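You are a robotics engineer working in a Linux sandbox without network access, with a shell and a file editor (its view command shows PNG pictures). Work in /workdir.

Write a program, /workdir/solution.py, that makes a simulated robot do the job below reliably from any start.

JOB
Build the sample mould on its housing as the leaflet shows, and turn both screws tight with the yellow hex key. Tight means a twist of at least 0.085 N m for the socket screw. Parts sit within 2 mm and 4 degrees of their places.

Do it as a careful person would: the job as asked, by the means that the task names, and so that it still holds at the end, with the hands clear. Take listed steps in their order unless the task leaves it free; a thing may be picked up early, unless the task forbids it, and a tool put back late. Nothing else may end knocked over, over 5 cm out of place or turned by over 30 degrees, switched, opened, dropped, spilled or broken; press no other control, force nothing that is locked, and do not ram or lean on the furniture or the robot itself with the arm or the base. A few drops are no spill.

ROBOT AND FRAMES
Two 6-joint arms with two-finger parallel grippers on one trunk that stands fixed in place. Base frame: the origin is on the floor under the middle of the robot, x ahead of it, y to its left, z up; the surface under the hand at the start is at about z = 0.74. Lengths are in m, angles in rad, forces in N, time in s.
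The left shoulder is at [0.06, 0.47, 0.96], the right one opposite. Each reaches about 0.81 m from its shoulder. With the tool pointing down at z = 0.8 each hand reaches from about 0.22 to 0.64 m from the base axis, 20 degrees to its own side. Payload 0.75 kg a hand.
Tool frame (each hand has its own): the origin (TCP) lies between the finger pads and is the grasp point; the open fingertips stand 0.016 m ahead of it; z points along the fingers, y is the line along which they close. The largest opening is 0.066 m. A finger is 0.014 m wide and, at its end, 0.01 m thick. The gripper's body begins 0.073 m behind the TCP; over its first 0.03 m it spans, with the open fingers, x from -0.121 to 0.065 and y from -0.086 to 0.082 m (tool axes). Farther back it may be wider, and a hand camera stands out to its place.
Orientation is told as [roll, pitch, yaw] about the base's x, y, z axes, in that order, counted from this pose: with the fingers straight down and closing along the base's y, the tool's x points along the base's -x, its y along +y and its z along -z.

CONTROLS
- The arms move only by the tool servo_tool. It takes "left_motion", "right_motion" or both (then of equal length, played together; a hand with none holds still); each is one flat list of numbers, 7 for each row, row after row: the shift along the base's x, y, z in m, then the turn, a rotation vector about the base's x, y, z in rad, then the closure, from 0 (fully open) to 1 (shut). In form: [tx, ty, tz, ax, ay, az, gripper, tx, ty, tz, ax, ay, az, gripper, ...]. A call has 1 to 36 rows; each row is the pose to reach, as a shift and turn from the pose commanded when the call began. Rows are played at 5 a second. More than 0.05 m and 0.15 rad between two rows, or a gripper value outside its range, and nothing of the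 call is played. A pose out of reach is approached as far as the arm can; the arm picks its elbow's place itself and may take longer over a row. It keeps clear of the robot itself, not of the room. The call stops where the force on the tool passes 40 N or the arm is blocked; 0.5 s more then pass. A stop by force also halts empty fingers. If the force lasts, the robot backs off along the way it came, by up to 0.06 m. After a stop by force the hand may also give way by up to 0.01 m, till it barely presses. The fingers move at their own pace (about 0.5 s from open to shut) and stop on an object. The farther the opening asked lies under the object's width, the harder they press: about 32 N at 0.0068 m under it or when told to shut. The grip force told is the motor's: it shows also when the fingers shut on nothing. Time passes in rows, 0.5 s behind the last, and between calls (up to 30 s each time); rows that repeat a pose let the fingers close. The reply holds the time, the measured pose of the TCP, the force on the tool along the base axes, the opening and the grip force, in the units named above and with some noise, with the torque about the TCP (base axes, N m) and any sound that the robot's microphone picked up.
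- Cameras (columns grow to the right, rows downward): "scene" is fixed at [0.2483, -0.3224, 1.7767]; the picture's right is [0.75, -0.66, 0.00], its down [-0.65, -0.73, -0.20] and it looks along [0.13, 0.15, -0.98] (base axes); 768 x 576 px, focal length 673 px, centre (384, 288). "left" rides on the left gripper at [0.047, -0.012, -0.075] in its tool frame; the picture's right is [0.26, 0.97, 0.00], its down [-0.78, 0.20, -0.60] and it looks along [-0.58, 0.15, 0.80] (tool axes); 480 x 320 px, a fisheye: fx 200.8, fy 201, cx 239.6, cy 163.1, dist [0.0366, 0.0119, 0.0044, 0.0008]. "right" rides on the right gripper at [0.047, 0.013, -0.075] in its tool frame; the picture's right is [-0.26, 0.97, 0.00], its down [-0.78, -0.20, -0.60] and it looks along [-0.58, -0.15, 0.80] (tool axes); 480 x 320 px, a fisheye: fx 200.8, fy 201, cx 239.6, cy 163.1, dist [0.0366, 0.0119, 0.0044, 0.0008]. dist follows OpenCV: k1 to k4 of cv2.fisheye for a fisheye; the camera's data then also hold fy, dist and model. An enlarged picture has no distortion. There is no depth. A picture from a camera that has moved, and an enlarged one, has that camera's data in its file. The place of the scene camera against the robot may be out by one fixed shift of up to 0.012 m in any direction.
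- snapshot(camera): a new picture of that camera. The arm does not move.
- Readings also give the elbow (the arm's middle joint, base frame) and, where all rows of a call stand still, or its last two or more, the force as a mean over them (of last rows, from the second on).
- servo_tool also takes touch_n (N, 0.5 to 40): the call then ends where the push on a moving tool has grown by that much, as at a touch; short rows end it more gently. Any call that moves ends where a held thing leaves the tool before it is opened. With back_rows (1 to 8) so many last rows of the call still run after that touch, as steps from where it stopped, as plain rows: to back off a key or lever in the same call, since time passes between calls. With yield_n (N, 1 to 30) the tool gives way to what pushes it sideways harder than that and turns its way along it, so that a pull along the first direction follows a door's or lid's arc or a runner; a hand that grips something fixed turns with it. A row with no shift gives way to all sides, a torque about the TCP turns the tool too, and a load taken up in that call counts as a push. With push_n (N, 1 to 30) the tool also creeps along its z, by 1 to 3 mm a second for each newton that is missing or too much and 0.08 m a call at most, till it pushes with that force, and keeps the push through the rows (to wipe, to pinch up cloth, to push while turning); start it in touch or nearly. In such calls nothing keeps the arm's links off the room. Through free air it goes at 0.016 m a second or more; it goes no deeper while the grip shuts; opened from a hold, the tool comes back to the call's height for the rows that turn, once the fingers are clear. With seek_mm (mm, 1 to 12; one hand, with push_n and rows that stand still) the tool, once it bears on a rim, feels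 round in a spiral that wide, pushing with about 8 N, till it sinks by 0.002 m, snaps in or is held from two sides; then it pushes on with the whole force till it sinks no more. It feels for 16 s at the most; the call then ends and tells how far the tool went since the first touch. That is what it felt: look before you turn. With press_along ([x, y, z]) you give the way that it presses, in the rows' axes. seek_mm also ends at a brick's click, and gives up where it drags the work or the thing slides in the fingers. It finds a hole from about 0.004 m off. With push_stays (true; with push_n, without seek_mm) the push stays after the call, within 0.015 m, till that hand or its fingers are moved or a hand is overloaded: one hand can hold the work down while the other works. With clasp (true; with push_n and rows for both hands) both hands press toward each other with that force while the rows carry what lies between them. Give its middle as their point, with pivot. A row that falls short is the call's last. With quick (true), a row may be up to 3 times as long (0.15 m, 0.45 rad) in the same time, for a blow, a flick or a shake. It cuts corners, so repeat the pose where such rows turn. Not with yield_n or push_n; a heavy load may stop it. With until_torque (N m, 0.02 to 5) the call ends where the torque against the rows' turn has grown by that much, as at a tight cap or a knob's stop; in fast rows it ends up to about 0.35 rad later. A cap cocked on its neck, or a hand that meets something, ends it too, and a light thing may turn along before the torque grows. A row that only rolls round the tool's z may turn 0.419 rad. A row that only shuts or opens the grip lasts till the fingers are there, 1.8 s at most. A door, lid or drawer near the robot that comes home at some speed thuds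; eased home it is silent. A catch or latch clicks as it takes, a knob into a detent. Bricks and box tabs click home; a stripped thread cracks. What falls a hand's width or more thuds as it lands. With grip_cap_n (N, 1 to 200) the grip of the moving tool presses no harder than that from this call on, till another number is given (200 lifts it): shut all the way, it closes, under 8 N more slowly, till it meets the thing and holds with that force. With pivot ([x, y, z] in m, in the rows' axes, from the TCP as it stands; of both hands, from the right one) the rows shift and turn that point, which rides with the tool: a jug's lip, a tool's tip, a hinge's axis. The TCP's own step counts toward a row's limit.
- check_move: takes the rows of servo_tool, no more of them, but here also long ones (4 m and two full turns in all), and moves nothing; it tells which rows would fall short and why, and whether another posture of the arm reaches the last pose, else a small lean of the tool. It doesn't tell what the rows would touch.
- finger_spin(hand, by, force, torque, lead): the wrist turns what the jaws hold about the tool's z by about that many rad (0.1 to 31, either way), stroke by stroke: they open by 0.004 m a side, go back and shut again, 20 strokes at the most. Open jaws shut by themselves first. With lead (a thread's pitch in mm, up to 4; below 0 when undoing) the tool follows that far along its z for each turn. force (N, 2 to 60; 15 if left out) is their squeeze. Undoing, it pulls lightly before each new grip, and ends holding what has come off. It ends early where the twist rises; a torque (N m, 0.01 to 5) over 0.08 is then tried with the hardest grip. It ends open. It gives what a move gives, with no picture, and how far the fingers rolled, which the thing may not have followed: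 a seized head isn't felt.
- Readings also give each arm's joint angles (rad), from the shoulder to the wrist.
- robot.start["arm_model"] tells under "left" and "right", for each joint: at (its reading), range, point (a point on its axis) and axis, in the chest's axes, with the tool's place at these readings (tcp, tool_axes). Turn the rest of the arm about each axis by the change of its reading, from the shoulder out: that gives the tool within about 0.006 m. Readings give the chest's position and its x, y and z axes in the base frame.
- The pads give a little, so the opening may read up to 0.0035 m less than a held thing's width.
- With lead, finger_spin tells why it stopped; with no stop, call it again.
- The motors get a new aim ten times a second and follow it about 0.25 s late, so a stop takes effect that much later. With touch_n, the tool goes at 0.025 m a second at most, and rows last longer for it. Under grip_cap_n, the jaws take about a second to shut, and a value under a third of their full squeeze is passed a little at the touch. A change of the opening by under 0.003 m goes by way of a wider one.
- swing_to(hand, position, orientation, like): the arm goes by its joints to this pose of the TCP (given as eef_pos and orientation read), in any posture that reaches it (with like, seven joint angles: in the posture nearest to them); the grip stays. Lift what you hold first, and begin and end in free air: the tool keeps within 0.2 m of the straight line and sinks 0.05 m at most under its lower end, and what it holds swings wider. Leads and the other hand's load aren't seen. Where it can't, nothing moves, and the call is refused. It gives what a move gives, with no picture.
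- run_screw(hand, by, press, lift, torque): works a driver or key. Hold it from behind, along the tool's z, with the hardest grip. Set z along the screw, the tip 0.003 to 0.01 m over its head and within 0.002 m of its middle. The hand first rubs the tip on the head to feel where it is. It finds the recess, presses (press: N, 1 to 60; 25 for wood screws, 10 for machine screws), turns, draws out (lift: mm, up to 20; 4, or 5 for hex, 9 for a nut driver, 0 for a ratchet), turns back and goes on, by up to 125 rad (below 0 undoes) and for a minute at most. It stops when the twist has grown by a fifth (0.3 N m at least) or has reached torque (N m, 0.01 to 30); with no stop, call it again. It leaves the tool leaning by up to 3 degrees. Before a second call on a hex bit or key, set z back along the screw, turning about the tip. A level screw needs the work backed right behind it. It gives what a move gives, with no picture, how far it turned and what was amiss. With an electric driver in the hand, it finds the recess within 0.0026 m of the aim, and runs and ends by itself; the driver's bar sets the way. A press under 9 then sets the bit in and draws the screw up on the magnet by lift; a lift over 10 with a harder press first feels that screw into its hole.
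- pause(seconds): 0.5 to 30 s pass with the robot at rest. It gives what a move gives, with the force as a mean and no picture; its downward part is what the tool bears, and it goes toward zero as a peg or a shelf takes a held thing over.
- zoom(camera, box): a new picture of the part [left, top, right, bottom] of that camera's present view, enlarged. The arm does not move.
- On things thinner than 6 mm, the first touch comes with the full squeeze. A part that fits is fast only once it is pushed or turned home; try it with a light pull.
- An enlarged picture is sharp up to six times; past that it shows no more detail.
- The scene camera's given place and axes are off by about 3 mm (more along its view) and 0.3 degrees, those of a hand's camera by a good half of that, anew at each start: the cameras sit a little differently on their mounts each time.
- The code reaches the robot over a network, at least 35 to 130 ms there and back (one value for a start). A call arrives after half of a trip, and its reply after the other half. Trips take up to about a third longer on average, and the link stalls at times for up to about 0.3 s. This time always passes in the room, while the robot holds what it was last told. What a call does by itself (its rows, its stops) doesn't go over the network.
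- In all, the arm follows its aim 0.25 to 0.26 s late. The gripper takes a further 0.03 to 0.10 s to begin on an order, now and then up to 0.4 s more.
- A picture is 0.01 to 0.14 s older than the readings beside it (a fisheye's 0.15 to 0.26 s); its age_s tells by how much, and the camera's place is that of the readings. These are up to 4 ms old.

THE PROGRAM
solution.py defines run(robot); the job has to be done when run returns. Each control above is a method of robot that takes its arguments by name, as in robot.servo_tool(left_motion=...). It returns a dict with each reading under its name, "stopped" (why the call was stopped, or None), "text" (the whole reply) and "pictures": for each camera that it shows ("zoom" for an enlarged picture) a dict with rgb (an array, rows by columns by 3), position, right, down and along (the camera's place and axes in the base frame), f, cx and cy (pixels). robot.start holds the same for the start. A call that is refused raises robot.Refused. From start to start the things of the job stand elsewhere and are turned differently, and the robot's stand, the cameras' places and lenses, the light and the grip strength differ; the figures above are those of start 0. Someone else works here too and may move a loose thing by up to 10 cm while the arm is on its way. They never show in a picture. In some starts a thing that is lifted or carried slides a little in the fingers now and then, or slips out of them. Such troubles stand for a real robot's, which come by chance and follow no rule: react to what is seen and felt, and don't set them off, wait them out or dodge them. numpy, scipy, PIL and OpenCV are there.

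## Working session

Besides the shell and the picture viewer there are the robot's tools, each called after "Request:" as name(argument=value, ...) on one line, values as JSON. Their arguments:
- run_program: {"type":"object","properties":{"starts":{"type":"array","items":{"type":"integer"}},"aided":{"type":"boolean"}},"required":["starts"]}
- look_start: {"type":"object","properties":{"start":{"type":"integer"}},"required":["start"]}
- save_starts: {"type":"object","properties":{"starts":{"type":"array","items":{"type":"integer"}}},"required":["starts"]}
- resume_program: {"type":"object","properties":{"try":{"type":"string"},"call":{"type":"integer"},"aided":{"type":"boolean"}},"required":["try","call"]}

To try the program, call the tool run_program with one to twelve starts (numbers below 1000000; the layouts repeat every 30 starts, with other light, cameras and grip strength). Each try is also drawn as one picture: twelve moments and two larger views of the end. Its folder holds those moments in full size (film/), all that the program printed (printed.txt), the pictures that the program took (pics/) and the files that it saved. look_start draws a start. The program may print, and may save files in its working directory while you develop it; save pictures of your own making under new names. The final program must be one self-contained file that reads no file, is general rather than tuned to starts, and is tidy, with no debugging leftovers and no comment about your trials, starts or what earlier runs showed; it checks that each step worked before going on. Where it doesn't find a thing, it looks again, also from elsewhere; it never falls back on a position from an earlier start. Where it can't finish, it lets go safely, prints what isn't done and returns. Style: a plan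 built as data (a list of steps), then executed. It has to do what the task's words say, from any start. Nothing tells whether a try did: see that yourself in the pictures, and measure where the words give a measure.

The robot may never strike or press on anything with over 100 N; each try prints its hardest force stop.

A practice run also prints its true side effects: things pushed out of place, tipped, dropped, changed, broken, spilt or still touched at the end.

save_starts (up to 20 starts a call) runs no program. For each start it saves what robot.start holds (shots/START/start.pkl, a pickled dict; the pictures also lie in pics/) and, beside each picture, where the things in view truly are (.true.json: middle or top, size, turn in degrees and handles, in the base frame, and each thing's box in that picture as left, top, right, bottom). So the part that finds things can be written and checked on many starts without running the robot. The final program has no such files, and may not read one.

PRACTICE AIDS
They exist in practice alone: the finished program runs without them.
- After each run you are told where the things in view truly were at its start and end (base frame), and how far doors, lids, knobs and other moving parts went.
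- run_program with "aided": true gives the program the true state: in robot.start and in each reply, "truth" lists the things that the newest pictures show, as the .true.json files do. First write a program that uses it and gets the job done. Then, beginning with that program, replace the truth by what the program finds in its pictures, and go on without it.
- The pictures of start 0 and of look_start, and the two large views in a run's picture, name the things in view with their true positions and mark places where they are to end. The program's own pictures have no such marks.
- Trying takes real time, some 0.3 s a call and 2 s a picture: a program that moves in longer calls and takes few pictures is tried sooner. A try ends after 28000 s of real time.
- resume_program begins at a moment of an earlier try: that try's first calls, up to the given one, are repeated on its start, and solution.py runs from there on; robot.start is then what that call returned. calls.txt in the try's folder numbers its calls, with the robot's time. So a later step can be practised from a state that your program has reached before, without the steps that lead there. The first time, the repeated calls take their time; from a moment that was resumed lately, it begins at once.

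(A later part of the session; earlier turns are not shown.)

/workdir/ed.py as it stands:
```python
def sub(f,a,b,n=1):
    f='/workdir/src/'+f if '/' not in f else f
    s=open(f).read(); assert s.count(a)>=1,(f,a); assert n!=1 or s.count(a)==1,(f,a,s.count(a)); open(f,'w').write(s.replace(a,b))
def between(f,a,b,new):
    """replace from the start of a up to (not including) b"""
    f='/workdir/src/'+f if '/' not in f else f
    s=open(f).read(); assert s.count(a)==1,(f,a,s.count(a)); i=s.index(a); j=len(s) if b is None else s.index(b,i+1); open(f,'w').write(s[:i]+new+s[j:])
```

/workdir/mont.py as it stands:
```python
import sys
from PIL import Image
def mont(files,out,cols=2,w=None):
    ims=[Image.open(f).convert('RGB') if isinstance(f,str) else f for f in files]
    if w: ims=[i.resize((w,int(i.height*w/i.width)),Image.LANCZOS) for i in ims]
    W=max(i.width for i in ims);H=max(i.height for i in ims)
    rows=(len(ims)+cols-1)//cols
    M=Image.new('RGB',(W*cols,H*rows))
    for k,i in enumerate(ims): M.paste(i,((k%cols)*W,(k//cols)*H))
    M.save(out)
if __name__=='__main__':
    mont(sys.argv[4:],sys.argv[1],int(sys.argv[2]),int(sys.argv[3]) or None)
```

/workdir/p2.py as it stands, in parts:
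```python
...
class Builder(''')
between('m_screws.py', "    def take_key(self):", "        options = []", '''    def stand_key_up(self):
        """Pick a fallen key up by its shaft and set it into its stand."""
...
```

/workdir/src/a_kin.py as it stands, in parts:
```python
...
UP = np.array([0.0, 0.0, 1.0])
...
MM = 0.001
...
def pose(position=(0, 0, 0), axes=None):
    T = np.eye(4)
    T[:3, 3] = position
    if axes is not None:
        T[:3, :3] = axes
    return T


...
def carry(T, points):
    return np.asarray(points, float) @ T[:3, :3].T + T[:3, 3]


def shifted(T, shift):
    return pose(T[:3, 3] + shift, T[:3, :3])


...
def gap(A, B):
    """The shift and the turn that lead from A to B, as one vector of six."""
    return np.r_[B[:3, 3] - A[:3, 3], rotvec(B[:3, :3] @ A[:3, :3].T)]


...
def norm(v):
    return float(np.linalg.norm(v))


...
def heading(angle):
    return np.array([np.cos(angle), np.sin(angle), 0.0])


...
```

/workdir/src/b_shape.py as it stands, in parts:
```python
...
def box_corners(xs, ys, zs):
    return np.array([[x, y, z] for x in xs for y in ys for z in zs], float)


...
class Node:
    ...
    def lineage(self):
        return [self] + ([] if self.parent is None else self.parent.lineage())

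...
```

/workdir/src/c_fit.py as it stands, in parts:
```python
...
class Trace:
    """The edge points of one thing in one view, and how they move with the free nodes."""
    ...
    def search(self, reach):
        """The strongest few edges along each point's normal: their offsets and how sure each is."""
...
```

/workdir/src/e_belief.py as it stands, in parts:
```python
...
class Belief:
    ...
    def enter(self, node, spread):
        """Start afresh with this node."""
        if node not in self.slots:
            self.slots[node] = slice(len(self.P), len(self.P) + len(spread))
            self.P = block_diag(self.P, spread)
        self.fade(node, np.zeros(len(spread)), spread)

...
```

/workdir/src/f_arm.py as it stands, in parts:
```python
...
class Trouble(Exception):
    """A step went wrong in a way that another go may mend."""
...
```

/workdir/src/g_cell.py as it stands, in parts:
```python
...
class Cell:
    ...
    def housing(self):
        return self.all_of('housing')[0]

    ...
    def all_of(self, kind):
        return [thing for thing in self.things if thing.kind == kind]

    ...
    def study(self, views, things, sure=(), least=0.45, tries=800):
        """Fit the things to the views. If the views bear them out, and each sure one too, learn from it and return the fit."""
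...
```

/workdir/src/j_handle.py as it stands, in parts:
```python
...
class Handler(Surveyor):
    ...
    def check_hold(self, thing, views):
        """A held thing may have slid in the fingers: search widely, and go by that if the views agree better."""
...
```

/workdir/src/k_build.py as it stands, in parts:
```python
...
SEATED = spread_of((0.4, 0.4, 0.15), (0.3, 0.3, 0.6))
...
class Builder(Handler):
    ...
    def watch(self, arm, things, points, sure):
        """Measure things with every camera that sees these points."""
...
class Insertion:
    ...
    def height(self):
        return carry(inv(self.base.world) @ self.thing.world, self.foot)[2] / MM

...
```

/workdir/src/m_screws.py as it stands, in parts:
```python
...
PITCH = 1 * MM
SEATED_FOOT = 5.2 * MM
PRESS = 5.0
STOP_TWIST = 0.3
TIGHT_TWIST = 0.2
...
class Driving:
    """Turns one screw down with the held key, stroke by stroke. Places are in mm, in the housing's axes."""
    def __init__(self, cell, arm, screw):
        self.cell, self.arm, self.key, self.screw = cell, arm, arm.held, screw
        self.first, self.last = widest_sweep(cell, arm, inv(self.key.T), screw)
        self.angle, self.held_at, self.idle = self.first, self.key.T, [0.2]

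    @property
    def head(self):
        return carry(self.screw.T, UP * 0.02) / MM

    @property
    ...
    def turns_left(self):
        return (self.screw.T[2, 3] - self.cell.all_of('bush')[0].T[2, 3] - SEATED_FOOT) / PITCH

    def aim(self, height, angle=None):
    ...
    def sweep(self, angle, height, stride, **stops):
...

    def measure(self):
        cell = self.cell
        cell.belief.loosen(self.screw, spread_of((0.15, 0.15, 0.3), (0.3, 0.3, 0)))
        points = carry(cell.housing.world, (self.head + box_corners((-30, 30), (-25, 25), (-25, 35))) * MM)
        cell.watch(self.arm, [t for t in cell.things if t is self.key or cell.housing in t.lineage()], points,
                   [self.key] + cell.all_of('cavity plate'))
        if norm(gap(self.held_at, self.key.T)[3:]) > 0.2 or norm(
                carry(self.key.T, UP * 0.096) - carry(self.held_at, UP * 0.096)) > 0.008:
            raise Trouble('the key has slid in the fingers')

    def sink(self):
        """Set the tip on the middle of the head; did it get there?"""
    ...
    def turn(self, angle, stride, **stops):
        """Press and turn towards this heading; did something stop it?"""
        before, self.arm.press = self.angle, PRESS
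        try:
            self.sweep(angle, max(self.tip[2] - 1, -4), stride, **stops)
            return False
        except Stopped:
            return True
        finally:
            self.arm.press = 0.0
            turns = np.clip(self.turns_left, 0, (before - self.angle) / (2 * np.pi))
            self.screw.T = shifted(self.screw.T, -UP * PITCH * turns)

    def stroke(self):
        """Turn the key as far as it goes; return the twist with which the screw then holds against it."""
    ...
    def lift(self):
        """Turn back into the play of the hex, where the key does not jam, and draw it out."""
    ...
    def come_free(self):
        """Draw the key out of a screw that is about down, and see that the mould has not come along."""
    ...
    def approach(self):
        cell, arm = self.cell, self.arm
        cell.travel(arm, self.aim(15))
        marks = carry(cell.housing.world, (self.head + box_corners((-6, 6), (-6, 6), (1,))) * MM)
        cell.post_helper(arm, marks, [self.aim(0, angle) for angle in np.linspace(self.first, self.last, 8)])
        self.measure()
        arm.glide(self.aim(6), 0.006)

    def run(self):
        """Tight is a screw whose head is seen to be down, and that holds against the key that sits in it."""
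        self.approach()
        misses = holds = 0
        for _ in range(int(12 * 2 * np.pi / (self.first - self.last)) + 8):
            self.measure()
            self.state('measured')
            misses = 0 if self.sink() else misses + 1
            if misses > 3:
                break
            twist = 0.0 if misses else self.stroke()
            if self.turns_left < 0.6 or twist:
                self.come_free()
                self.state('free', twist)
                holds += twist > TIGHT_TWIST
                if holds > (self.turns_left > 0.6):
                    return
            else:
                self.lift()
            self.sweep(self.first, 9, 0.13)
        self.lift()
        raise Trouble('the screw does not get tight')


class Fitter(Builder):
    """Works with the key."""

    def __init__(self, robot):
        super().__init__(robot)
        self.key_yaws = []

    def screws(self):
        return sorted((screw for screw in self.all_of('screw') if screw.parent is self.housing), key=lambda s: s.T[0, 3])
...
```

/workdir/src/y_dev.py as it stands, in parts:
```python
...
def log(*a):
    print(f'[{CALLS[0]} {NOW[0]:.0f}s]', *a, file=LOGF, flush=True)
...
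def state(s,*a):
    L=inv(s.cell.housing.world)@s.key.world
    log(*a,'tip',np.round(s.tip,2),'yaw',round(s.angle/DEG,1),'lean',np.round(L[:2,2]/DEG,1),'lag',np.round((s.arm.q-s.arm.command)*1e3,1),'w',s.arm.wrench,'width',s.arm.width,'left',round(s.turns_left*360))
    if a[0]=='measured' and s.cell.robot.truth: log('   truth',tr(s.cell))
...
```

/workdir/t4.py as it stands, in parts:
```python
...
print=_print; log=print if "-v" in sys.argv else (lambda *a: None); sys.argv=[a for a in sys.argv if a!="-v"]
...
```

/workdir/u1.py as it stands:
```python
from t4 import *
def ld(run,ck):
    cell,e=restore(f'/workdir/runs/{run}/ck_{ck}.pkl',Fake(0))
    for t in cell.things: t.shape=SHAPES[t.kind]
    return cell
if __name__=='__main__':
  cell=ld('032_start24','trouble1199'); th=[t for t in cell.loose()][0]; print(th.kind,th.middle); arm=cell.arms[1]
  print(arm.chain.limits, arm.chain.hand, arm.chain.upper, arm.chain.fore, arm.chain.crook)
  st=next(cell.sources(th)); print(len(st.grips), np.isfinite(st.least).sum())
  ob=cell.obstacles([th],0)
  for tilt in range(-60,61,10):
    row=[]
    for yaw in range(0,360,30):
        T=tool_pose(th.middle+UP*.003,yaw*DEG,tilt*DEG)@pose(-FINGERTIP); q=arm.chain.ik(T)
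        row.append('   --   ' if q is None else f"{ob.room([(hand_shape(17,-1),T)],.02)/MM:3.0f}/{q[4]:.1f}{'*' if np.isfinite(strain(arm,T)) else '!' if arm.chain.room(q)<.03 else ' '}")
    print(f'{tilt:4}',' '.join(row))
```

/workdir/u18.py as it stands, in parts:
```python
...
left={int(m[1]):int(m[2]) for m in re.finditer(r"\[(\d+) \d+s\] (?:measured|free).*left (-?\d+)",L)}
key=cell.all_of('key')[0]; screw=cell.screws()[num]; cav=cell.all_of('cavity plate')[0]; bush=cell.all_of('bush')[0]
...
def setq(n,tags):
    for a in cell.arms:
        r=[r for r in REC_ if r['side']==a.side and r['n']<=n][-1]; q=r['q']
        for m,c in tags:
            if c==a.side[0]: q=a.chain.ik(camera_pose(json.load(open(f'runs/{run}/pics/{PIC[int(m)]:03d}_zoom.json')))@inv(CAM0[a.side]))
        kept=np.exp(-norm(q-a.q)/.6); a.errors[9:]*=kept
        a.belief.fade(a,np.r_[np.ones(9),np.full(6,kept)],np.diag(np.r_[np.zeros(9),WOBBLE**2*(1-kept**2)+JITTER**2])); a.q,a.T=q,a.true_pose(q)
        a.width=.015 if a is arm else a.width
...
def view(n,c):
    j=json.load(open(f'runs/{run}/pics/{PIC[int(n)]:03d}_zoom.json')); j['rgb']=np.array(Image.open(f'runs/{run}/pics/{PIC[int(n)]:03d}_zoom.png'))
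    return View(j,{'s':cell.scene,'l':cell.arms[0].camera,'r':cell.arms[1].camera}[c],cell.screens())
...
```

```bash
cd /workdir; cat src/c_fit.py; sed -n 60,135p src/d_models.py
```

```text
# ---------------------------------------------------------------- pictures and edge fitting

DIRECTIONS = 8


def camera_pose(picture):
    axes = np.array([picture['right'], picture['down'], picture['along']], float).T
    u, _, vt = np.linalg.svd(axes)
    return pose(picture['position'], u @ vt)


class View:
    """An undistorted picture, the node of its camera and the things that may block it."""

    def __init__(self, picture, node, screens=()):
        self.rgb = np.asarray(picture['rgb'])[..., :3]
        self.f = float(picture['f'])
        self.centre = np.array([picture['cx'], picture['cy']], float) - 0.5
        self.size = np.array(self.rgb.shape[1::-1])
        self.node, self.screens = node, list(screens)
        self.maps = {}

    @cached_property
    def smooth(self):
        return cv2.GaussianBlur(self.rgb.astype(np.float32), (0, 0), 0.8)

    @cached_property
    def edges(self):
        return oriented_edges(self.smooth)

    def part(self, low, high, scale=1.0):
        """The view between two corners, at another scale."""
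        low = np.clip(low, 0, self.size - 16).astype(int)
        high = np.clip(high, low + 16, self.size).astype(int)
        rgb = cv2.resize(self.rgb[low[1]:high[1], low[0]:high[0]], None, fx=scale, fy=scale, interpolation=cv2.INTER_AREA)
        cx, cy = (self.centre + 0.5 - low) * scale
        return View(dict(rgb=rgb, f=self.f * scale, cx=cx, cy=cy), self.node, self.screens)

    def around(self, points, margin):
        pixels = self.project(points)[0]
        return self.part(pixels.min(0) - margin, pixels.max(0) + margin)

    def project(self, points):
        local = carry(inv(self.node.world), points)
        depth = np.maximum(local[..., 2:], 1e-4)
        return self.centre + self.f * local[..., :2] / depth, local[..., 2]

    def inside(self, pixels, border=3):
        return np.all((pixels > border) & (pixels < self.size - 1 - border), -1)

    def on_plane(self, pixels, height):
        T = self.node.world
        flat_rays = (np.asarray(pixels, float) - self.centre) / self.f
        rays = np.concatenate([flat_rays, np.ones_like(flat_rays[..., :1])], -1) @ T[:3, :3].T
        return T[:3, 3] + rays * ((height - T[2, 3]) / rays[..., 2:])

    def colours(self, pixels):
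        pixels = np.asarray(pixels, np.float32)
        grid = pixels.reshape(len(pixels), -1, 2)
        found = cv2.remap(self.smooth, grid[..., 0], grid[..., 1], cv2.INTER_LINEAR, borderMode=cv2.BORDER_REPLICATE)
        return found.reshape(pixels.shape[:-1] + (3,))

    def edge_evidence(self, blur, directions, pixels):
        """How much of an edge lies across these directions near these pixels."""
        shrink = max(1, blur // 2)
        if blur not in self.maps:
            kernel = np.ones((2 * int(blur / 2 + 0.5) + 1,) * 2, np.uint8)
            self.maps[blur] = np.array([
                cv2.GaussianBlur(cv2.dilate(m, kernel)[::shrink, ::shrink], (0, 0), 0.6 * blur / shrink)
                for m in self.edges])
        maps = self.maps[blur]
        columns, rows = (np.clip((pixels[..., k] / shrink + 0.5).astype(np.int32), 0, maps.shape[2 - k] - 1)
                         for k in (0, 1))
        return maps[directions, rows, columns] * np.float32(1 / 255)

    def straight_evidence(self, blur, directions, pixels):
        """The same, less for edges that run the other way."""
        crossed = (directions + DIRECTIONS // 2) % DIRECTIONS
        return self.edge_evidence(blur, directions, pixels) - 0.5 * self.edge_evidence(blur, crossed, pixels)

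    def clear(self, points, things):
        return in_sight(self.node.world[:3, 3], points, [(t.shape, t.world) for t in things], self.screens)


def in_sight(eye, points, bodies, screens):
    """Which points no body and no screen hides from the eye. Screens are less exact, so they count as larger."""
    seen = np.ones(len(points), bool)
    lengths = np.linalg.norm(points - eye, axis=1)
    rays = (points - eye) / lengths[:, None]

    def passing(middle, radius):
        along = np.clip(rays @ middle, 0, lengths)
        return seen & (middle @ middle - along * (2 * rays @ middle - along) < (radius + 2 * MM) ** 2)

    for (shape, T), grown in [(b, -0.12 * MM) for b in bodies] + [(s, 0.3 * MM) for s in screens]:
        if not shape.solids or not passing(carry(T, shape.middle) - eye, shape.radius).any():
            continue
        local_eye, local = (eye - T[:3, 3]) @ T[:3, :3], (points - T[:3, 3]) @ T[:3, :3]
        for solid in shape.solids:
            near = passing(carry(T, solid.middle) - eye, solid.radius)
            if near.any() and solid.outside(local_eye) > grown:
                seen[near] = ~solid.hides(local_eye, local[near], grown)
    return seen


def oriented_edges(image, level=3.0):
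    """For each direction, how clearly an edge lies across it: from 0 to 255."""
    gx = cv2.Sobel(image, cv2.CV_32F, 1, 0, scale=1 / 8)
    gy = cv2.Sobel(image, cv2.CV_32F, 0, 1, scale=1 / 8)
    xx, yy, xy = (cv2.GaussianBlur(np.einsum('ijk,ijk->ij', a, b) / 3, (0, 0), 0.7) for a, b in ((gx, gx), (gy, gy), (gx, gy)))
    del gx, gy
    power = np.hypot(xx - yy, 2 * xy) + 1e-6
    weight, cos, sin = 255 * power / (power + level ** 2), (xx - yy) / power, 2 * xy / power
    angles = np.arange(DIRECTIONS, dtype=np.float32) * np.float32(2 * np.pi / DIRECTIONS)
    return [(weight * np.maximum(cos * np.cos(a) + sin * np.sin(a), 0) ** 2 + 0.5).astype(np.uint8) for a in angles]


class Trace:
    """The edge points of one thing in one view, and how they move with the free nodes."""

    def __init__(self, view, thing, others, free, spacing, whole=False):
        camera, T = view.node.world, thing.world
        eye = carry(inv(T), camera[:3, 3])
        step = spacing * max(norm(eye) - 0.03, 0.05) / view.f
        points, directions, numbers = thing.shape.edge_points(eye, step)
        points, directions = carry(T, points), directions @ T[:3, :3].T
        pixels, depth = view.project(points)
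        along = view.project(points + 1e-4 * directions)[0] - pixels
        speed = np.linalg.norm(along, axis=1)
        keep = (whole | view.inside(pixels)) & (depth > 0.02) & (speed * depth > 0.2e-4 * view.f)
        keep[keep] = in_sight(camera[:3, 3], points[keep], [(t.shape, t.world) for t in others], () if whole else view.screens)
        self.view, self.thing = view, thing
        self.pixels, self.numbers, points = pixels[keep], numbers[keep], points[keep]
        self.points, self.along = points, along[keep] / speed[keep, None]
        self.normals = self.along[:, ::-1] * [-1, 1]
        self.directions = np.round(np.arctan2(*self.normals.T[::-1]) / np.pi * DIRECTIONS).astype(int) % DIRECTIONS
        slope = (self.pixels - view.centre) / view.f
        lens = (camera[:3, :2].T[None] - slope[..., None] * camera[:3, 2]) * (view.f / depth[keep])[:, None, None]
        self.motion = np.zeros((len(points), 2, 6 * len(free)))
        for k, node in enumerate(free):
            sign = (node in thing.lineage()) - (node in view.node.lineage())
            if sign:
                W = node.world
                arms = np.cross((points - W[:3, 3])[:, None], lens)
                self.motion[..., 6 * k:6 * k + 6] = sign * np.concatenate([lens @ W[:3, :3], arms @ W[:3, :3]], -1)
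        self.rows = np.einsum('ni,nij->nj', self.normals, self.motion)

    def search(self, reach):
        """The strongest few edges along each point's normal: their offsets and how sure each is."""
        steps = np.arange(-reach - 1.5, reach + 1.6, 0.5)
        line = self.pixels[:, None] + steps[None, :, None] * self.normals[:, None]
        profile = sum(self.view.colours(line + s * self.along[:, None]) for s in (-1.5, 0, 1.5)) / 3
        slope = np.sqrt(((profile[:, 2:] - profile[:, :-2]) ** 2).mean(-1))
        left, middle, right = slope[:, :-2], slope[:, 1:-1], slope[:, 2:]
        peaks = np.where((middle > left) & (middle >= right), middle, 0)
        best = np.argsort(-peaks, 1)[:, :4]
        a, b, c, height = (np.take_along_axis(m, best, 1) for m in (left, middle, right, peaks))
        self.offsets = steps[2:-2][best] + 0.25 * (c - a) / np.maximum(2 * b - a - c, 1e-3) * (height > 0)
        self.sureness = height ** 2 / (height ** 2 + 2.5 ** 2) * np.sqrt(height / np.maximum(height[:, :1], 1e-6))


class Fit:
    """Moves the free nodes until the things' edges lie on the edges in the views."""

    def __init__(self, views, things, free, prior, blockers=()):
        self.views, self.things, self.free = list(views), list(things), list(free)
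        self.blockers = list(dict.fromkeys(self.things + list(blockers)))
        self.start = [node.T.copy() for node in self.free]
        self.prior = self.covariance = prior
        self.support, self.seen = {}, {}

    def traces(self, spacing):
        found = [Trace(view, thing, self.blockers, self.free, spacing) for view in self.views for thing in self.things]
        return [trace for trace in found if len(trace.pixels) > 2]

    def offset(self):
        steps = [inv(T) @ node.T for T, node in zip(self.start, self.free)]
        return np.concatenate([np.r_[S[:3, 3], rotvec(S)] for S in steps])

    def move(self, step):
        for node, part in zip(self.free, step.reshape(-1, 6)):
            Node.correct(node, part)

    def undo(self):
        for T, node in zip(self.start, self.free):
            node.T = T.copy()

    def run(self, tries=800):
        """Search as widely as the prior asks for, then refine."""
        traces = self.traces(9)
        if traces:
            root = np.linalg.cholesky(self.prior)
            rows = np.vstack([t.rows for t in traces]) @ root
            sweeps, ways = np.linalg.svd(rows / np.sqrt(len(rows)), full_matrices=False)[1:]
            if norm(sweeps) > 2.5:
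                self.rough(traces, root @ ways[sweeps > 0.5][:8].T, norm(sweeps), tries)
            self.fine((7, 4, 3) if norm(sweeps) > 1.2 else (4, 3))
        return self

    def rough(self, traces, root, sweep, tries):
        """A random search over the prior, narrowing round the best guesses."""
        random = np.random.default_rng(0)
        size = root.shape[1]
        guesses = random.standard_normal((tries, size)) * random.choice([0.7, 1.4], (tries, 1))
        guesses[0] = 0
        count = sum(len(t.pixels) for t in traces)
        for blur in [b for b in (12, 8, 8, 5, 5, 3, 3, 2, 2) if b <= max(3, 0.7 * sweep)]:
            score = -0.004 * (guesses ** 2).sum(1)
            for t in traces:
                moves = (t.motion @ root).reshape(-1, size).astype(np.float32)
                at = (guesses.astype(np.float32) @ moves.T).reshape(tries, -1, 2) + t.pixels.astype(np.float32)
                score = score + t.view.edge_evidence(blur, t.directions, at).sum(1) / count
            best = guesses[np.argsort(-score)[:tries // 25]]
            parents = best[(random.random(tries) ** 2 * len(best)).astype(int)]
            mix = best[random.integers(len(best), size=tries)] - best[random.integers(len(best), size=tries)]
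            guesses = parents + mix * random.random((tries, 1)) * 0.7 + random.standard_normal((tries, size)) * min(
                0.3, 0.25 * blur / sweep)
            guesses[:len(best)] = best
        self.move(root @ guesses[0])

    def fine(self, reaches=(8, 4, 3)):
        """Least squares on the edges found near each point, each weighed by how well it agrees."""
        information = np.linalg.inv(self.prior)
        for reach in reaches:
            traces = self.traces(5)
            self.support, self.seen = dict.fromkeys(self.things, 0.0), dict.fromkeys(self.things, 0)
            if not traces:
                break
            for t in traces:
                t.search(reach)
            rows = np.vstack([t.rows for t in traces])
            offsets = np.vstack([t.offsets for t in traces])
            sureness = np.vstack([t.sureness for t in traces])
            share = np.concatenate([1 / np.sqrt(np.bincount(t.numbers)[t.numbers]) for t in traces])
            pull, step = information @ self.offset(), np.zeros(len(information))
            for width in np.geomspace(reach / 2, max(0.8, reach / 6), 7):
                misses = offsets - (rows @ step)[:, None]
                likely = sureness * np.exp(-0.5 * (misses / width) ** 2)
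                weights = likely / (likely.sum(1, keepdims=True) + 0.15)
                scaled = weights * share[:, None] / max(0.6, 0.5 * width) ** 2
                normal = rows.T @ (rows * scaled.sum(1)[:, None]) + information
                step = np.linalg.solve(normal, rows.T @ (scaled * offsets).sum(1) - pull)
            self.covariance = np.linalg.inv(normal)
            self.move(step)
            hits = (sureness * np.exp(-0.5 * (misses / 1.2) ** 2)).max(1)
            for t, part in zip(traces, np.split(hits, np.cumsum([len(t.pixels) for t in traces]))):
                self.support[t.thing] += part.sum()
                self.seen[t.thing] += len(part)
        return self

    def quality(self, things=None):
        """The share of the things' visible edges that the views bear out."""
        things = self.things if things is None else things
        return sum(self.support.get(t, 0) for t in things) / (sum(self.seen.get(t, 0) for t in things) + 5)

    def spread(self, node):
        k = 6 * self.free.index(node)
        return self.covariance[k:k + 6, k:k + 6]
    return shape.ring(-55, 0, 11.9, 11).ring(-18, 0, 11.9, 11)


def screw_rack_shape():
    shape = Shape().block((-85, 85), (-16, 16), (0, 19.9))
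    return shape.ring(-45, 0, 19.9, 13).ring(20, 0, 19.9, 7).ring(65, 0, 19.9, 7)


def leaflet_shape():
    def on_page(across, up):
        return across, -97 + 0.5 * up, 1 + 0.866 * up

    shape = Shape(20).outline([on_page(-208.5, 3), on_page(208.5, 3), on_page(208.5, 302), on_page(-208.5, 302)])
    for across in (-199.5, -100, 0, 100, 199.5):
        shape.outline([on_page(across, 10), on_page(across, 271)], closed=False)
    for up in (10, 97, 184, 271):
        shape.outline([on_page(-199.5, up), on_page(199.5, up)], closed=False)
    return shape.solid([corner for x in (-210, 210) for corner in (on_page(x, 0), on_page(x, 305), (x, 97, 0))])


SHAPES = {
    'ejector plate': plate_shape(50, 10, [(38, 11)], [(13, 11)]),
    'retainer plate': plate_shape(50, 10, [(38, 11), (13, 7)]),
    'core plate': core_plate_shape(),
    'cavity plate': plate_shape(70, 20, [(38, 11)], [(18, 6.5), (0, 13)]),
    'insert': insert_shape(),
    'bush': bush_shape(),
    'pin': Shape().rod(0, 0, (0, 5), 10).rod(0, 0, (5, 70.3), 6, rims=(True, False)).ring(0, 0, 71, 4.6),
    'spring': Shape().rod(0, 0, (0, 29), 19.6).ring(0, 0, 29, 11.7).ring(0, 0, 0, 11.7),
    'screw': Shape().rod(0, 0, (0, 14), 5.8, rims=(True, False)).rod(0, 0, (14, 19.7), 10).ring(0, 0, 20, 6.3),
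    'key': Shape().rod(0, 0, (0, 84), 5.4, rims=(True, False)).lump((0, 0, 94), (36, 8, 10), 4),
    'housing': housing_shape(),
    'pin rack': pin_rack_shape(),
    'screw rack': screw_rack_shape(),
    'leaflet': leaflet_shape(),
    'key stand': Shape().block((-18, 18), (-18, 18), (0, 45)).ring(0, 0, 45, 7.4),
}

# The parts that may tumble into any attitude, and the height at which their outline is much the same either way up.
BLOCKS = {'ejector plate': 5, 'retainer plate': 5, 'core plate': 10, 'cavity plate': 10, 'insert': 8, 'bush': 15.35}
ROUND = ('pin', 'spring', 'screw')
TWO_FACED = ('retainer plate',)
WEIGHTS = {'core plate': 3.3, 'cavity plate': 3.3, 'ejector plate': 1.2, 'retainer plate': 1.2, 'insert': 0.6}

FINGER_SECTIONS = [(15, -2, 8.5, 0, 2.5), (-35, -22, 26, 4, 24), (-52, -25, 31, 5, 27), (-73, -22, 27, 6, 27)]
FINGER_EDGES = [[(7.5, -0.17, 15), (-0.9, -0.17, 15)], [(-2.5, 0.15, 12.2), (-15.7, 3.84, -20)],
                [(8.4, 4, 13), (13.05, 13.56, -10)]]
PAD = ((-7, 7), (0, 10), (-73, 16))
HAND_BLOCKS = [((-20, 24), (-82, 82), (-105, -73)), ((-38, 32), (-82, 82), (-112, -90)),
               ((-40, 20), (-22, 22), (-140, -100)), ((-121, -62), (-26, 26), (-142, -93)),
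               ((-70, -35), (-20, 20), (-138, -110)), ((-33, 33), (-33, 33), (-230, -135))]


@lru_cache(None)
def hand_shape(opening, camera_side, padded=True):
    """The gripper at this opening. The fingers fill more room than the pictures show."""
    shape = Shape(5)
    for side in (-1, 1):
        shape.solid([(x, side * (opening / 2 + y), z) for z, back, front, inner, outer in FINGER_SECTIONS
                     for x in (back, front) for y in (inner, outer)])
        if padded:
            shape.solid((box_corners(*PAD) + [0, opening / 2, 0]) * [1, side, 1])
    for block in HAND_BLOCKS:
        shape.solid(box_corners(*block))
    return shape.solid(box_corners((22, 65), (-14 * camera_side - 12, -14 * camera_side + 12), (-95, -71)))


def fingertip_shape(opening):
    shape = Shape()
    for side, edge in product((-1, 1), FINGER_EDGES):
        shape.outline((np.array(edge) + [0, opening / 2, 0]) * [1, side, 1], closed=False)
    return shape


PLATFORM = Shape(30).solid(box_corners((-300, 180), (-610, 610), (700, 846)))
LINK_SHAPE = Shape(30).solid(box_corners((-45, 45), (-45, 45), (-20, 300)))
```

```bash
cd /workdir; mkdir -p bak; cp -r src bak/src_033; cat > p1.py <<'E'
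from ed import *
F='m_screws.py'
sub(F,"SEATED_FOOT = 5.2 * MM\n","SEATED_FOOT = 5.2 * MM\nHOLE = np.array([18 * MM, 0, 0])\n")
sub(F,"""        self.angle, self.held_at, self.idle = self.first, self.key.T, [0.2]
""","""        self.angle, self.held_at, self.idle = self.first, self.key.T, [0.2]
        self.cavity, self.bush = (cell.all_of(kind)[0] for kind in ('cavity plate', 'bush'))
        self.aside, self.lowest, self.in_vain = np.zeros(3), np.inf, 0.0
""")
sub(F,"return carry(self.screw.T, UP * 0.02) / MM\n","return carry(self.screw.T, UP * 0.02) / MM + self.aside\n")
sub(F,"self.cell.all_of('bush')[0].T[2, 3] - SEATED_FOOT) / PITCH\n","""self.bush.T[2, 3] - SEATED_FOOT) / PITCH

    def stand_screw(self, turns_left):
        hole = carry(self.cavity.T, np.sign(self.screw.T[0, 3]) * HOLE)
        self.screw.T = pose(np.r_[hole[:2], self.bush.T[2, 3] + SEATED_FOOT + turns_left * PITCH])
""")
between(F,"    def measure(self):\n","        if norm(gap(self.held_at","""    def gauge(self, views):
        \"\"\"Take the screw to be at the height that the views bear out best, if they clearly do.\"\"\"
        expected, options = self.turns_left, []
        for turns in np.arange(-0.25, 7.1, 0.25):
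            self.stand_screw(turns)
            traces = [Trace(view, self.screw, self.cell.things, [], 3) for view in views]
            options.append((sum(t.support() for t in traces if len(t.pixels) > 2) - 1.5 * abs(turns - expected), turns))
        support, turns = max(options)
        log('  gauge', round(expected, 2), '->', turns, round(support, 1))
        self.stand_screw(turns if support > 6 else expected)
        self.cell.belief.enter(self.screw, SEATED)

    def measure(self):
        cell = self.cell
        points = carry(cell.housing.world, (self.head + box_corners((-30, 30), (-25, 25), (-25, 35))) * MM)
        mould = [thing for thing in cell.things if cell.housing in thing.lineage() and thing is not self.screw]
        self.gauge(cell.watch(self.arm, mould + [self.key], points, [self.key, self.cavity]).views)
""")
sub(F,"""            turns = np.clip(self.turns_left, 0, (before - self.angle) / (2 * np.pi))
            self.screw.T = shifted(self.screw.T, -UP * PITCH * turns)
""","""            self.stand_screw(self.turns_left - np.clip(self.turns_left, 0, (before - self.angle) / (2 * np.pi)))
""")
between(F,"    def run(self):\n","class Fitter",'''    def take_aim(self):
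        """While the screw does not go down, try spots round the middle of its head."""
        self.in_vain += (self.first - self.last) / (2 * np.pi)
        if self.turns_left < self.lowest - 0.4:
            self.lowest, self.in_vain = self.turns_left, 0.0
        spot = int(self.in_vain)
        if spot:
            self.aside = 0.45 * np.sqrt(spot) * heading(2.4 * spot)

    def run(self):
        """Tight is a screw whose head is seen to be down, and that holds against the key that sits in it."""
        self.approach()
        misses = holds = 0
        while self.in_vain < 6 and misses < 4:
            self.measure()
            self.take_aim()
            self.state('measured', self.aside)
            misses = 0 if self.sink() else misses + 1
            twist = 0.0 if misses else self.stroke()
            if self.turns_left < 0.6 or twist:
                self.come_free()
                self.state('free', twist)
                holds += twist > TIGHT_TWIST
                if holds > (self.turns_left > 0.6):
                    return
            else:
                self.lift()
            self.sweep(self.first, 9, 0.13)
        raise Trouble('the screw does not get tight')


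''')
sub('c_fit.py',"""np.sqrt(height / np.maximum(height[:, :1], 1e-6))

""","""np.sqrt(height / np.maximum(height[:, :1], 1e-6))

    def support(self):
        \"\"\"By how many points the view has more edges right here than chance would give.\"\"\"
        self.search(3)
        return ((self.sureness * np.exp(-0.5 * self.offsets ** 2)).max(1) - 0.45).sum()

""")
E
python3 p1.py; sed -e '/^H=np.arange/,$d' u18.py > u19.py; cat >> u19.py <<'E'
import t4
class D(Driving):
    def __init__(s): s.cell,s.screw,s.cavity,s.bush=cell,screw,cav,bush
d=D(); t4.log=log=lambda *a: print(*a,end=' ')
Driving.gauge.__globals__['log']=lambda *a: print(*a,end=' ') if a[0]=='  gauge' else None
for n,tags in trip:
    setq(n,tags); views=[view(*t) for t in tags]
    if key: cell.check_hold(key,views)
    fit=cell.study(views,[t for t in cell.things if t is key or cell.housing in t.lineage() and t is not screw],[cav])
    if not fit: print(n,'nofit'); continue
    t0=time.process_time(); d.gauge(fit.views); print(n,f'model {left.get(n,0)/360:.2f}',f'cpu {time.process_time()-t0:.1f}',np.round(screw.T[:2,3]/MM,2))
E
cat t4.py | head -30; python3 kl2.py 033_start28 0 2>/dev/null | head -5; grep -n "#####\|CHECKPOINT" runs/033_start28/log.txt | tail -12; grep -n "#####\|CHECKPOINT" runs/033_start25/log.txt | sed -n 30,45p
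```

```text
from dev import *
import os; os.chdir('/tmp'); exec(open('/workdir/src/y_dev.py').read()); os.chdir('/workdir')
print=_print; log=print if "-v" in sys.argv else (lambda *a: None); sys.argv=[a for a in sys.argv if a!="-v"]
SEATS=[s.arguments[0] for s in PLAN[4:16]]
class Fake:
    def __init__(s,n):
        s.start=pickle.load(open(f'shots/{n}/start.pkl','rb')); s.Refused=Exception
        tr={}
        for f in glob.glob(f'shots/{n}/pics/*.true.json'):
            d=json.load(open(f)); d=d if isinstance(d,list) else d.get('things',d)
            for t in d: tr[(t['name'],tuple(t['centre']))]=t
        s.start['truth']=list(tr.values())
if __name__=='__main__':
  for n in map(int,sys.argv[1:]):
    print('=== start',n)
    cell=Fitter(Fake(n)); from_truth(cell)
    for seat in SEATS:
        th=[t for t in cell.all_of(seat.kind) if t.parent is None]
        if not th: continue
        cell.chain_to(th[0],cell.seat_stations(seat,th[0]))
        th[0].parent=cell.housing; th[0].T=pose(np.array([seat.x,0,seat.z])*MM)
0 ##### survey the table cpu=1
19 seek leaflet False [1.03 1.03 1.03] (array([ 0.727, -0.096,  0.74 ]), -78, 0)
19 seek housing False [0.87 0.87 0.87] (array([ 0.453, -0.198,  0.74 ]), 90, 0)
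19 seek pin rack False [1.05 1.05 0.73] (array([ 0.285, -0.048,  0.74 ]), -90, 0)
19 seek screw rack False [0.89 0.89 0.66] (array([ 0.269, -0.464,  0.74 ]), -90, 0)
522:[855 1000s] ##### set the second screw in cpu=245
535:[888 1051s] CHECKPOINT trouble888 888
578:[995 1173s] CHECKPOINT 15 995
579:[995 1173s] ##### tighten the first screw cpu=275
625:[1105 1385s] CHECKPOINT trouble1105 1105
692:[1253 1581s] CHECKPOINT 16 1253
693:[1253 1581s] ##### tighten the second screw cpu=343
745:[1370 1822s] CHECKPOINT 17 1370
746:[1370 1822s] ##### put the key back cpu=382
771:[1404 1856s] CHECKPOINT 18 1404
772:[1404 1856s] ##### take the hands away cpu=386
773:[1406 1870s] CHECKPOINT 19 1406
547:[912 1101s] CHECKPOINT 13 912
548:[912 1101s] ##### set the first screw in cpu=234
576:[964 1162s] CHECKPOINT 14 964
577:[964 1162s] ##### set the second screw in cpu=247
603:[1017 1234s] CHECKPOINT 15 1017
604:[1017 1234s] ##### tighten the first screw cpu=260
801:[1626 2204s] CHECKPOINT trouble1626 1626
1031:[2320 3139s] CHECKPOINT trouble2320 2320
1232:[2665 3682s] CHECKPOINT trouble2665 2665
1483:[3139 4527s] CHECKPOINT trouble3139 3139
```

```bash
cd /workdir; cat dev.py | head -20; export OMP_NUM_THREADS=1; (timeout 500 python3 u19.py 033_start25 15 1017 1420 0 | tail -22) & (timeout 500 python3 u19.py 033_start28 16 1253 1370 1 > /tmp/b.txt 2>&1); wait; tail -12 /tmp/b.txt
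```

```text
import pickle, sys, json, time, glob
ARGV=list(sys.argv)
from PIL import Image
from mont import mont
for _f in sorted(glob.glob('/workdir/src/[a-w]_*.py')): exec(compile(open(_f).read(),_f,'exec'))
np.set_printoptions(precision=4,suppress=True,linewidth=170)
def overlay(view,things,blockers=(),scale=2,crop=None):
    im=cv2.resize(view.rgb.astype(np.uint8),None,fx=scale,fy=scale,interpolation=cv2.INTER_CUBIC)
    for t in things:
        tr=Trace(view,t,list(things)+list(blockers),[],3)
        for p in tr.pixels: cv2.circle(im,tuple(np.round(((p+0.5)*scale-0.5)*16).astype(int).tolist()),12,(255,0,255),-1,cv2.LINE_AA,4)
    return Image.fromarray(im)
def mmdeg(g): return np.round(np.r_[g[:3]/MM,g[3:]/DEG],2)
def plot(series,w=700,h=170,title=''):
    im=np.full((h,w,3),255,np.uint8); cols=[(0,0,220),(220,0,0),(0,150,0),(200,130,0),(150,0,150),(0,150,150)]
    lo=min(np.nanmin(s) for s in series); hi=max(np.nanmax(s) for s in series); hi=max(hi,lo+1e-6)
    st=10**np.floor(np.log10((hi-lo)/2)); st*=1 if (hi-lo)/st<8 else 2 if (hi-lo)/st<15 else 5
    Y=lambda v:(h-6-(v-lo)/(hi-lo)*(h-12))
    for g in np.arange(np.ceil(lo/st)*st,hi,st):
        cv2.line(im,(0,int(Y(g))),(w,int(Y(g))),(215,215,215)); cv2.putText(im,f'{g:g}'[:6],(0,int(Y(g))),0,.35,(0,0,0))
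  gauge 5.61 -> 4.75 -23.1 1064 model 4.46 cpu 0.9 [-17.81  -0.11]
  gauge 5.62 -> 4.0 -21.4 1082 model 3.37 cpu 1.0 [-17.84  -0.09]
  gauge 5.63 -> 3.5 -18.9 1104 model 2.42 cpu 1.1 [-17.88  -0.08]
  gauge 5.65 -> 2.5 -26.9 1131 model 1.12 cpu 0.9 [-17.9   -0.07]
  gauge 5.64 -> 1.75 -4.7 1156 model 0.53 cpu 1.0 [-17.94  -0.06]
  gauge 5.65 -> 1.75 -31.1 1162 model 0.38 cpu 1.0 [-17.97  -0.05]
  gauge 5.65 -> 1.0 -15.5 1187 model -0.33 cpu 0.8 [-17.99  -0.05]
  gauge 5.65 -> 1.0 -26.2 1193 model -0.52 cpu 0.8 [-18.01  -0.04]
  gauge 5.65 -> 0.25 -13.1 1218 model -0.96 cpu 0.8 [-18.03  -0.04]
  gauge 5.65 -> 0.25 -25.8 1224 model -0.95 cpu 1.0 [-18.05  -0.04]
  gauge 5.65 -> 0.25 -9.9 1249 model -0.93 cpu 0.9 [-18.06  -0.03]
  gauge 5.65 -> 0.25 -9.4 1255 model -0.91 cpu 0.6 [-18.07  -0.02]
  gauge 5.65 -> 0.25 -4.2 1280 model -0.83 cpu 0.9 [-18.08  -0.02]
  gauge 5.65 -> 0.25 -19.9 1286 model -0.94 cpu 0.9 [-18.09  -0.01]
  gauge 5.64 -> 0.25 -2.5 1311 model -0.82 cpu 0.7 [-18.1   -0.01]
  gauge 5.65 -> 0.25 -28.6 1317 model -0.69 cpu 0.6 [-18.1   -0.01]
  gauge 5.64 -> 0.25 -9.9 1342 model -0.86 cpu 0.8 [-18.11  -0.  ]
  gauge 5.65 -> 0.25 -14.0 1348 model -0.98 cpu 0.6 [-18.11   0.  ]
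  gauge 5.64 -> 0.25 -1.0 1373 model -1.01 cpu 0.6 [-18.12   0.  ]
  gauge 5.65 -> 0.25 -17.4 1379 model -1.14 cpu 0.7 [-18.12   0.01]
  gauge 5.64 -> 0.25 6.8 1404 model -1.10 cpu 0.5 [-18.12   0.01]
  gauge 0.25 -> 0.25 -9.4 1410 model -1.27 cpu 0.5 [-18.12   0.01]
  gauge 5.59 -> 5.5 25.5 1253 model 0.28 cpu 0.6 [17.73 -0.22]
  gauge 5.5 -> 5.5 52.0 1258 model 0.00 cpu 0.8 [17.73 -0.23]
  gauge 5.5 -> 5.5 49.1 1265 model 5.69 cpu 0.9 [17.73 -0.23]
  gauge 5.5 -> 4.5 51.0 1283 model 4.78 cpu 1.0 [17.73 -0.23]
  gauge 4.5 -> 3.75 57.5 1298 model 3.96 cpu 0.9 [17.72 -0.22]
  gauge 3.75 -> 3.0 49.3 1312 model 3.19 cpu 1.0 [17.72 -0.22]
  gauge 3.0 -> 2.25 46.2 1327 model 2.36 cpu 0.9 [17.72 -0.21]
  gauge 2.25 -> 1.25 48.0 1342 model 1.56 cpu 1.0 [17.72 -0.21]
  gauge 1.25 -> 0.5 46.0 1358 model 0.70 cpu 0.9 [17.71 -0.21]
  gauge 0.5 -> 0.0 26.9 1370 model 0.09 cpu 0.8 [17.72 -0.2 ]
```

```bash
cd /workdir; export OMP_NUM_THREADS=1; (timeout 500 python3 u19.py 033_start25 trouble1626 1017 1420 0 | tail -22) & (SHOW=1 timeout 500 python3 u18.py 033_start25 trouble1626 1017 1260 0 > /tmp/b.txt 2>&1); wait; tail -12 /tmp/b.txt
```

```text
  gauge 5.5 -> 4.75 33.6 1064 model 4.46 cpu 0.9 [-18.12   0.01]
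  gauge 4.75 -> 4.0 33.7 1082 model 3.37 cpu 0.9 [-18.12   0.01]
  gauge 4.0 -> 3.25 38.8 1104 model 2.42 cpu 0.7 [-18.12   0.01]
  gauge 3.25 -> 2.5 38.6 1131 model 1.12 cpu 0.6 [-18.12   0.01]
  gauge 2.5 -> 1.75 46.6 1156 model 0.53 cpu 0.5 [-18.12   0.01]
  gauge 1.75 -> 1.75 42.3 1162 model 0.38 cpu 0.6 [-18.13   0.01]
  gauge 1.75 -> 1.0 44.5 1187 model -0.33 cpu 0.5 [-18.13   0.01]
  gauge 1.0 -> 1.0 42.1 1193 model -0.52 cpu 0.7 [-18.13   0.01]
  gauge 1.0 -> 0.25 44.8 1218 model -0.96 cpu 0.7 [-18.14   0.01]
  gauge 0.25 -> 0.25 42.5 1224 model -0.95 cpu 0.8 [-18.14   0.01]
  gauge 0.25 -> 0.25 46.4 1249 model -0.93 cpu 1.1 [-18.14   0.01]
  gauge 0.25 -> 0.25 48.0 1255 model -0.91 cpu 0.8 [-18.15   0.01]
  gauge 0.25 -> 0.25 46.5 1280 model -0.83 cpu 0.7 [-18.15   0.01]
  gauge 0.25 -> 0.25 42.6 1286 model -0.94 cpu 0.6 [-18.15   0.01]
  gauge 0.25 -> 0.25 50.3 1311 model -0.82 cpu 0.7 [-18.15   0.01]
  gauge 0.25 -> 0.25 43.1 1317 model -0.69 cpu 0.7 [-18.15   0.01]
  gauge 0.25 -> 0.25 46.9 1342 model -0.86 cpu 0.8 [-18.16   0.01]
  gauge 0.25 -> 0.25 47.2 1348 model -0.98 cpu 0.8 [-18.16   0.01]
  gauge 0.25 -> 0.25 48.5 1373 model -1.01 cpu 0.7 [-18.16   0.01]
  gauge 0.25 -> 0.25 44.6 1379 model -1.14 cpu 0.5 [-18.16   0.01]
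  gauge 0.25 -> 0.25 51.8 1404 model -1.10 cpu 0.5 [-18.16   0.01]
  gauge 0.25 -> 0.25 44.1 1410 model -1.27 cpu 0.7 [-18.16   0.01]
1082 model 3.37 best 4.00 35 next 3.00 22 | r:-1.00/-7 s:3.25/26 l:4.00/22
1104 model 2.42 best 3.25 39 next 2.25 30 | r:-1.00/0 s:2.75/23 l:3.50/20
1131 model 1.12 best 2.50 40 next 1.50 15 | r:-1.00/0 s:2.50/18 l:2.50/22
1156 model 0.53 best 1.75 48 next 2.75 18 | r:-1.00/0 s:2.00/21 l:1.75/28
1162 model 0.38 best 1.75 42 next 0.50 14 | r:-1.00/0 s:2.00/15 l:1.75/27
1187 model -0.33 best 1.00 46 next 2.00 25 | r:-1.00/0 s:1.25/18 l:1.00/29
1193 model -0.52 best 1.00 42 next -0.25 20 | r:-1.00/0 s:1.25/15 l:1.00/27
1218 model -0.96 best 0.25 46 next -0.75 18 | r:-1.00/0 s:0.50/21 l:0.25/26
1224 model -0.95 best 0.25 43 next -1.00 21 | r:-1.00/0 s:0.50/17 l:0.25/26
1249 model -0.93 best 0.25 47 next -1.00 23 | r:-1.00/0 s:0.50/22 l:0.25/25
1255 model -0.91 best 0.25 47 next -0.75 21 | r:-1.00/0 s:0.25/23 l:0.25/25
829 829
```

```bash
cd /workdir; cat > p2.py <<'E'
from ed import *
F='m_screws.py'
between(F,"        expected, options = self.turns_left, []\n","        self.cell.belief.enter(self.screw, SEATED)",'''        expected, supports = self.turns_left, []
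        for turns in GAUGE_MARKS:
            self.stand_screw(turns)
            traces = [Trace(view, self.screw, self.cell.things, [], 3) for view in views]
            supports.append(sum(trace.support() for trace in traces if len(trace.pixels) > 2))
        best = np.argmax(supports - 1.5 * np.abs(GAUGE_MARKS - expected))
        log('  gauge', round(expected, 2), '->', GAUGE_MARKS[best], round(supports[best], 1), round(supports[best] - np.median(supports), 1))
        self.stand_screw(GAUGE_MARKS[best] if supports[best] > np.median(supports) + 10 else expected)
''')
sub(F,"HOLE = np.array","GAUGE_MARKS = np.arange(-0.25, 7.1, 0.25)\nHOLE = np.array")
E
python3 p2.py; export OMP_NUM_THREADS=1; (timeout 500 python3 u19.py 033_start25 trouble1626 1017 1260 0 | tail -22) & (timeout 500 python3 u19.py 033_start45 16 $(grep "tighten the second" runs/033_start45/log.txt | head -1 | sed 's/\[\([0-9]*\).*/\1/') 3000 1 > /tmp/b.txt 2>&1); wait; tail -12 /tmp/b.txt
```

```text
  gauge -0.72 -> 5.75 12.0 16.1 1017 model 0.00 cpu 0.5 [-18.13   0.02]
  gauge 5.75 -> 5.75 22.6 38.7 1044 model 0.00 cpu 0.9 [-18.13   0.01]
  gauge 5.75 -> 5.5 35.3 46.8 1050 model 5.47 cpu 1.0 [-18.12   0.01]
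  gauge 5.5 -> 4.75 34.8 34.0 1064 model 4.46 cpu 0.9 [-18.12   0.01]
  gauge 4.75 -> 4.0 34.9 43.7 1082 model 3.37 cpu 0.6 [-18.12   0.01]
  gauge 4.0 -> 3.25 39.2 39.8 1104 model 2.42 cpu 0.5 [-18.12   0.01]
  gauge 3.25 -> 2.5 40.3 47.9 1131 model 1.12 cpu 0.5 [-18.12   0.01]
  gauge 2.5 -> 1.75 48.3 51.7 1156 model 0.53 cpu 0.5 [-18.12   0.01]
  gauge 1.75 -> 1.75 42.0 52.4 1162 model 0.38 cpu 0.6 [-18.13   0.01]
  gauge 1.75 -> 1.0 46.0 54.0 1187 model -0.33 cpu 0.5 [-18.13   0.01]
  gauge 1.0 -> 1.0 42.1 57.5 1193 model -0.52 cpu 0.6 [-18.13   0.01]
  gauge 1.0 -> 0.25 45.9 66.4 1218 model -0.96 cpu 0.8 [-18.14   0.01]
  gauge 0.25 -> 0.25 42.7 65.4 1224 model -0.95 cpu 0.7 [-18.14   0.01]
  gauge 0.25 -> 0.25 46.6 67.1 1249 model -0.93 cpu 0.9 [-18.14   0.01]
  gauge 0.25 -> 0.25 47.2 70.3 1255 model -0.91 cpu 0.9 [-18.15   0.01]
  gauge 1.75 -> 1.75 38.2 46.4 1472 model 1.62 cpu 0.8 [18.1  -0.09]
  gauge 1.75 -> 1.5 43.1 44.6 1484 model 1.41 cpu 0.7 [18.09 -0.09]
  gauge 1.5 -> 1.25 45.1 43.5 1496 model 1.19 cpu 0.9 [18.09 -0.09]
  gauge 1.25 -> 1.0 53.5 55.1 1509 model 1.07 cpu 0.6 [18.09 -0.09]
  gauge 1.0 -> 0.75 51.3 56.5 1521 model 0.83 cpu 0.6 [18.08 -0.09]
  gauge 0.75 -> 0.5 31.1 49.7 1530 model 0.52 cpu 0.6 [18.08 -0.09]
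  gauge 0.5 -> 0.5 41.0 51.2 1535 model 0.53 cpu 0.6 [18.08 -0.09]
  gauge 0.5 -> 0.25 22.5 52.4 1545 model 0.25 cpu 0.5 [18.07 -0.1 ]
  gauge 0.25 -> 0.25 34.9 53.5 1550 model 0.25 cpu 0.8 [18.07 -0.1 ]
  gauge 0.25 -> 0.25 22.6 43.5 1562 model -0.01 cpu 0.8 [18.06 -0.1 ]
  gauge 0.25 -> 0.25 36.3 49.9 1567 model 0.12 cpu 0.9 [18.06 -0.09]
  gauge 0.25 -> 0.0 31.0 61.3 1580 model -0.01 cpu 0.9 [18.06 -0.1 ]
```

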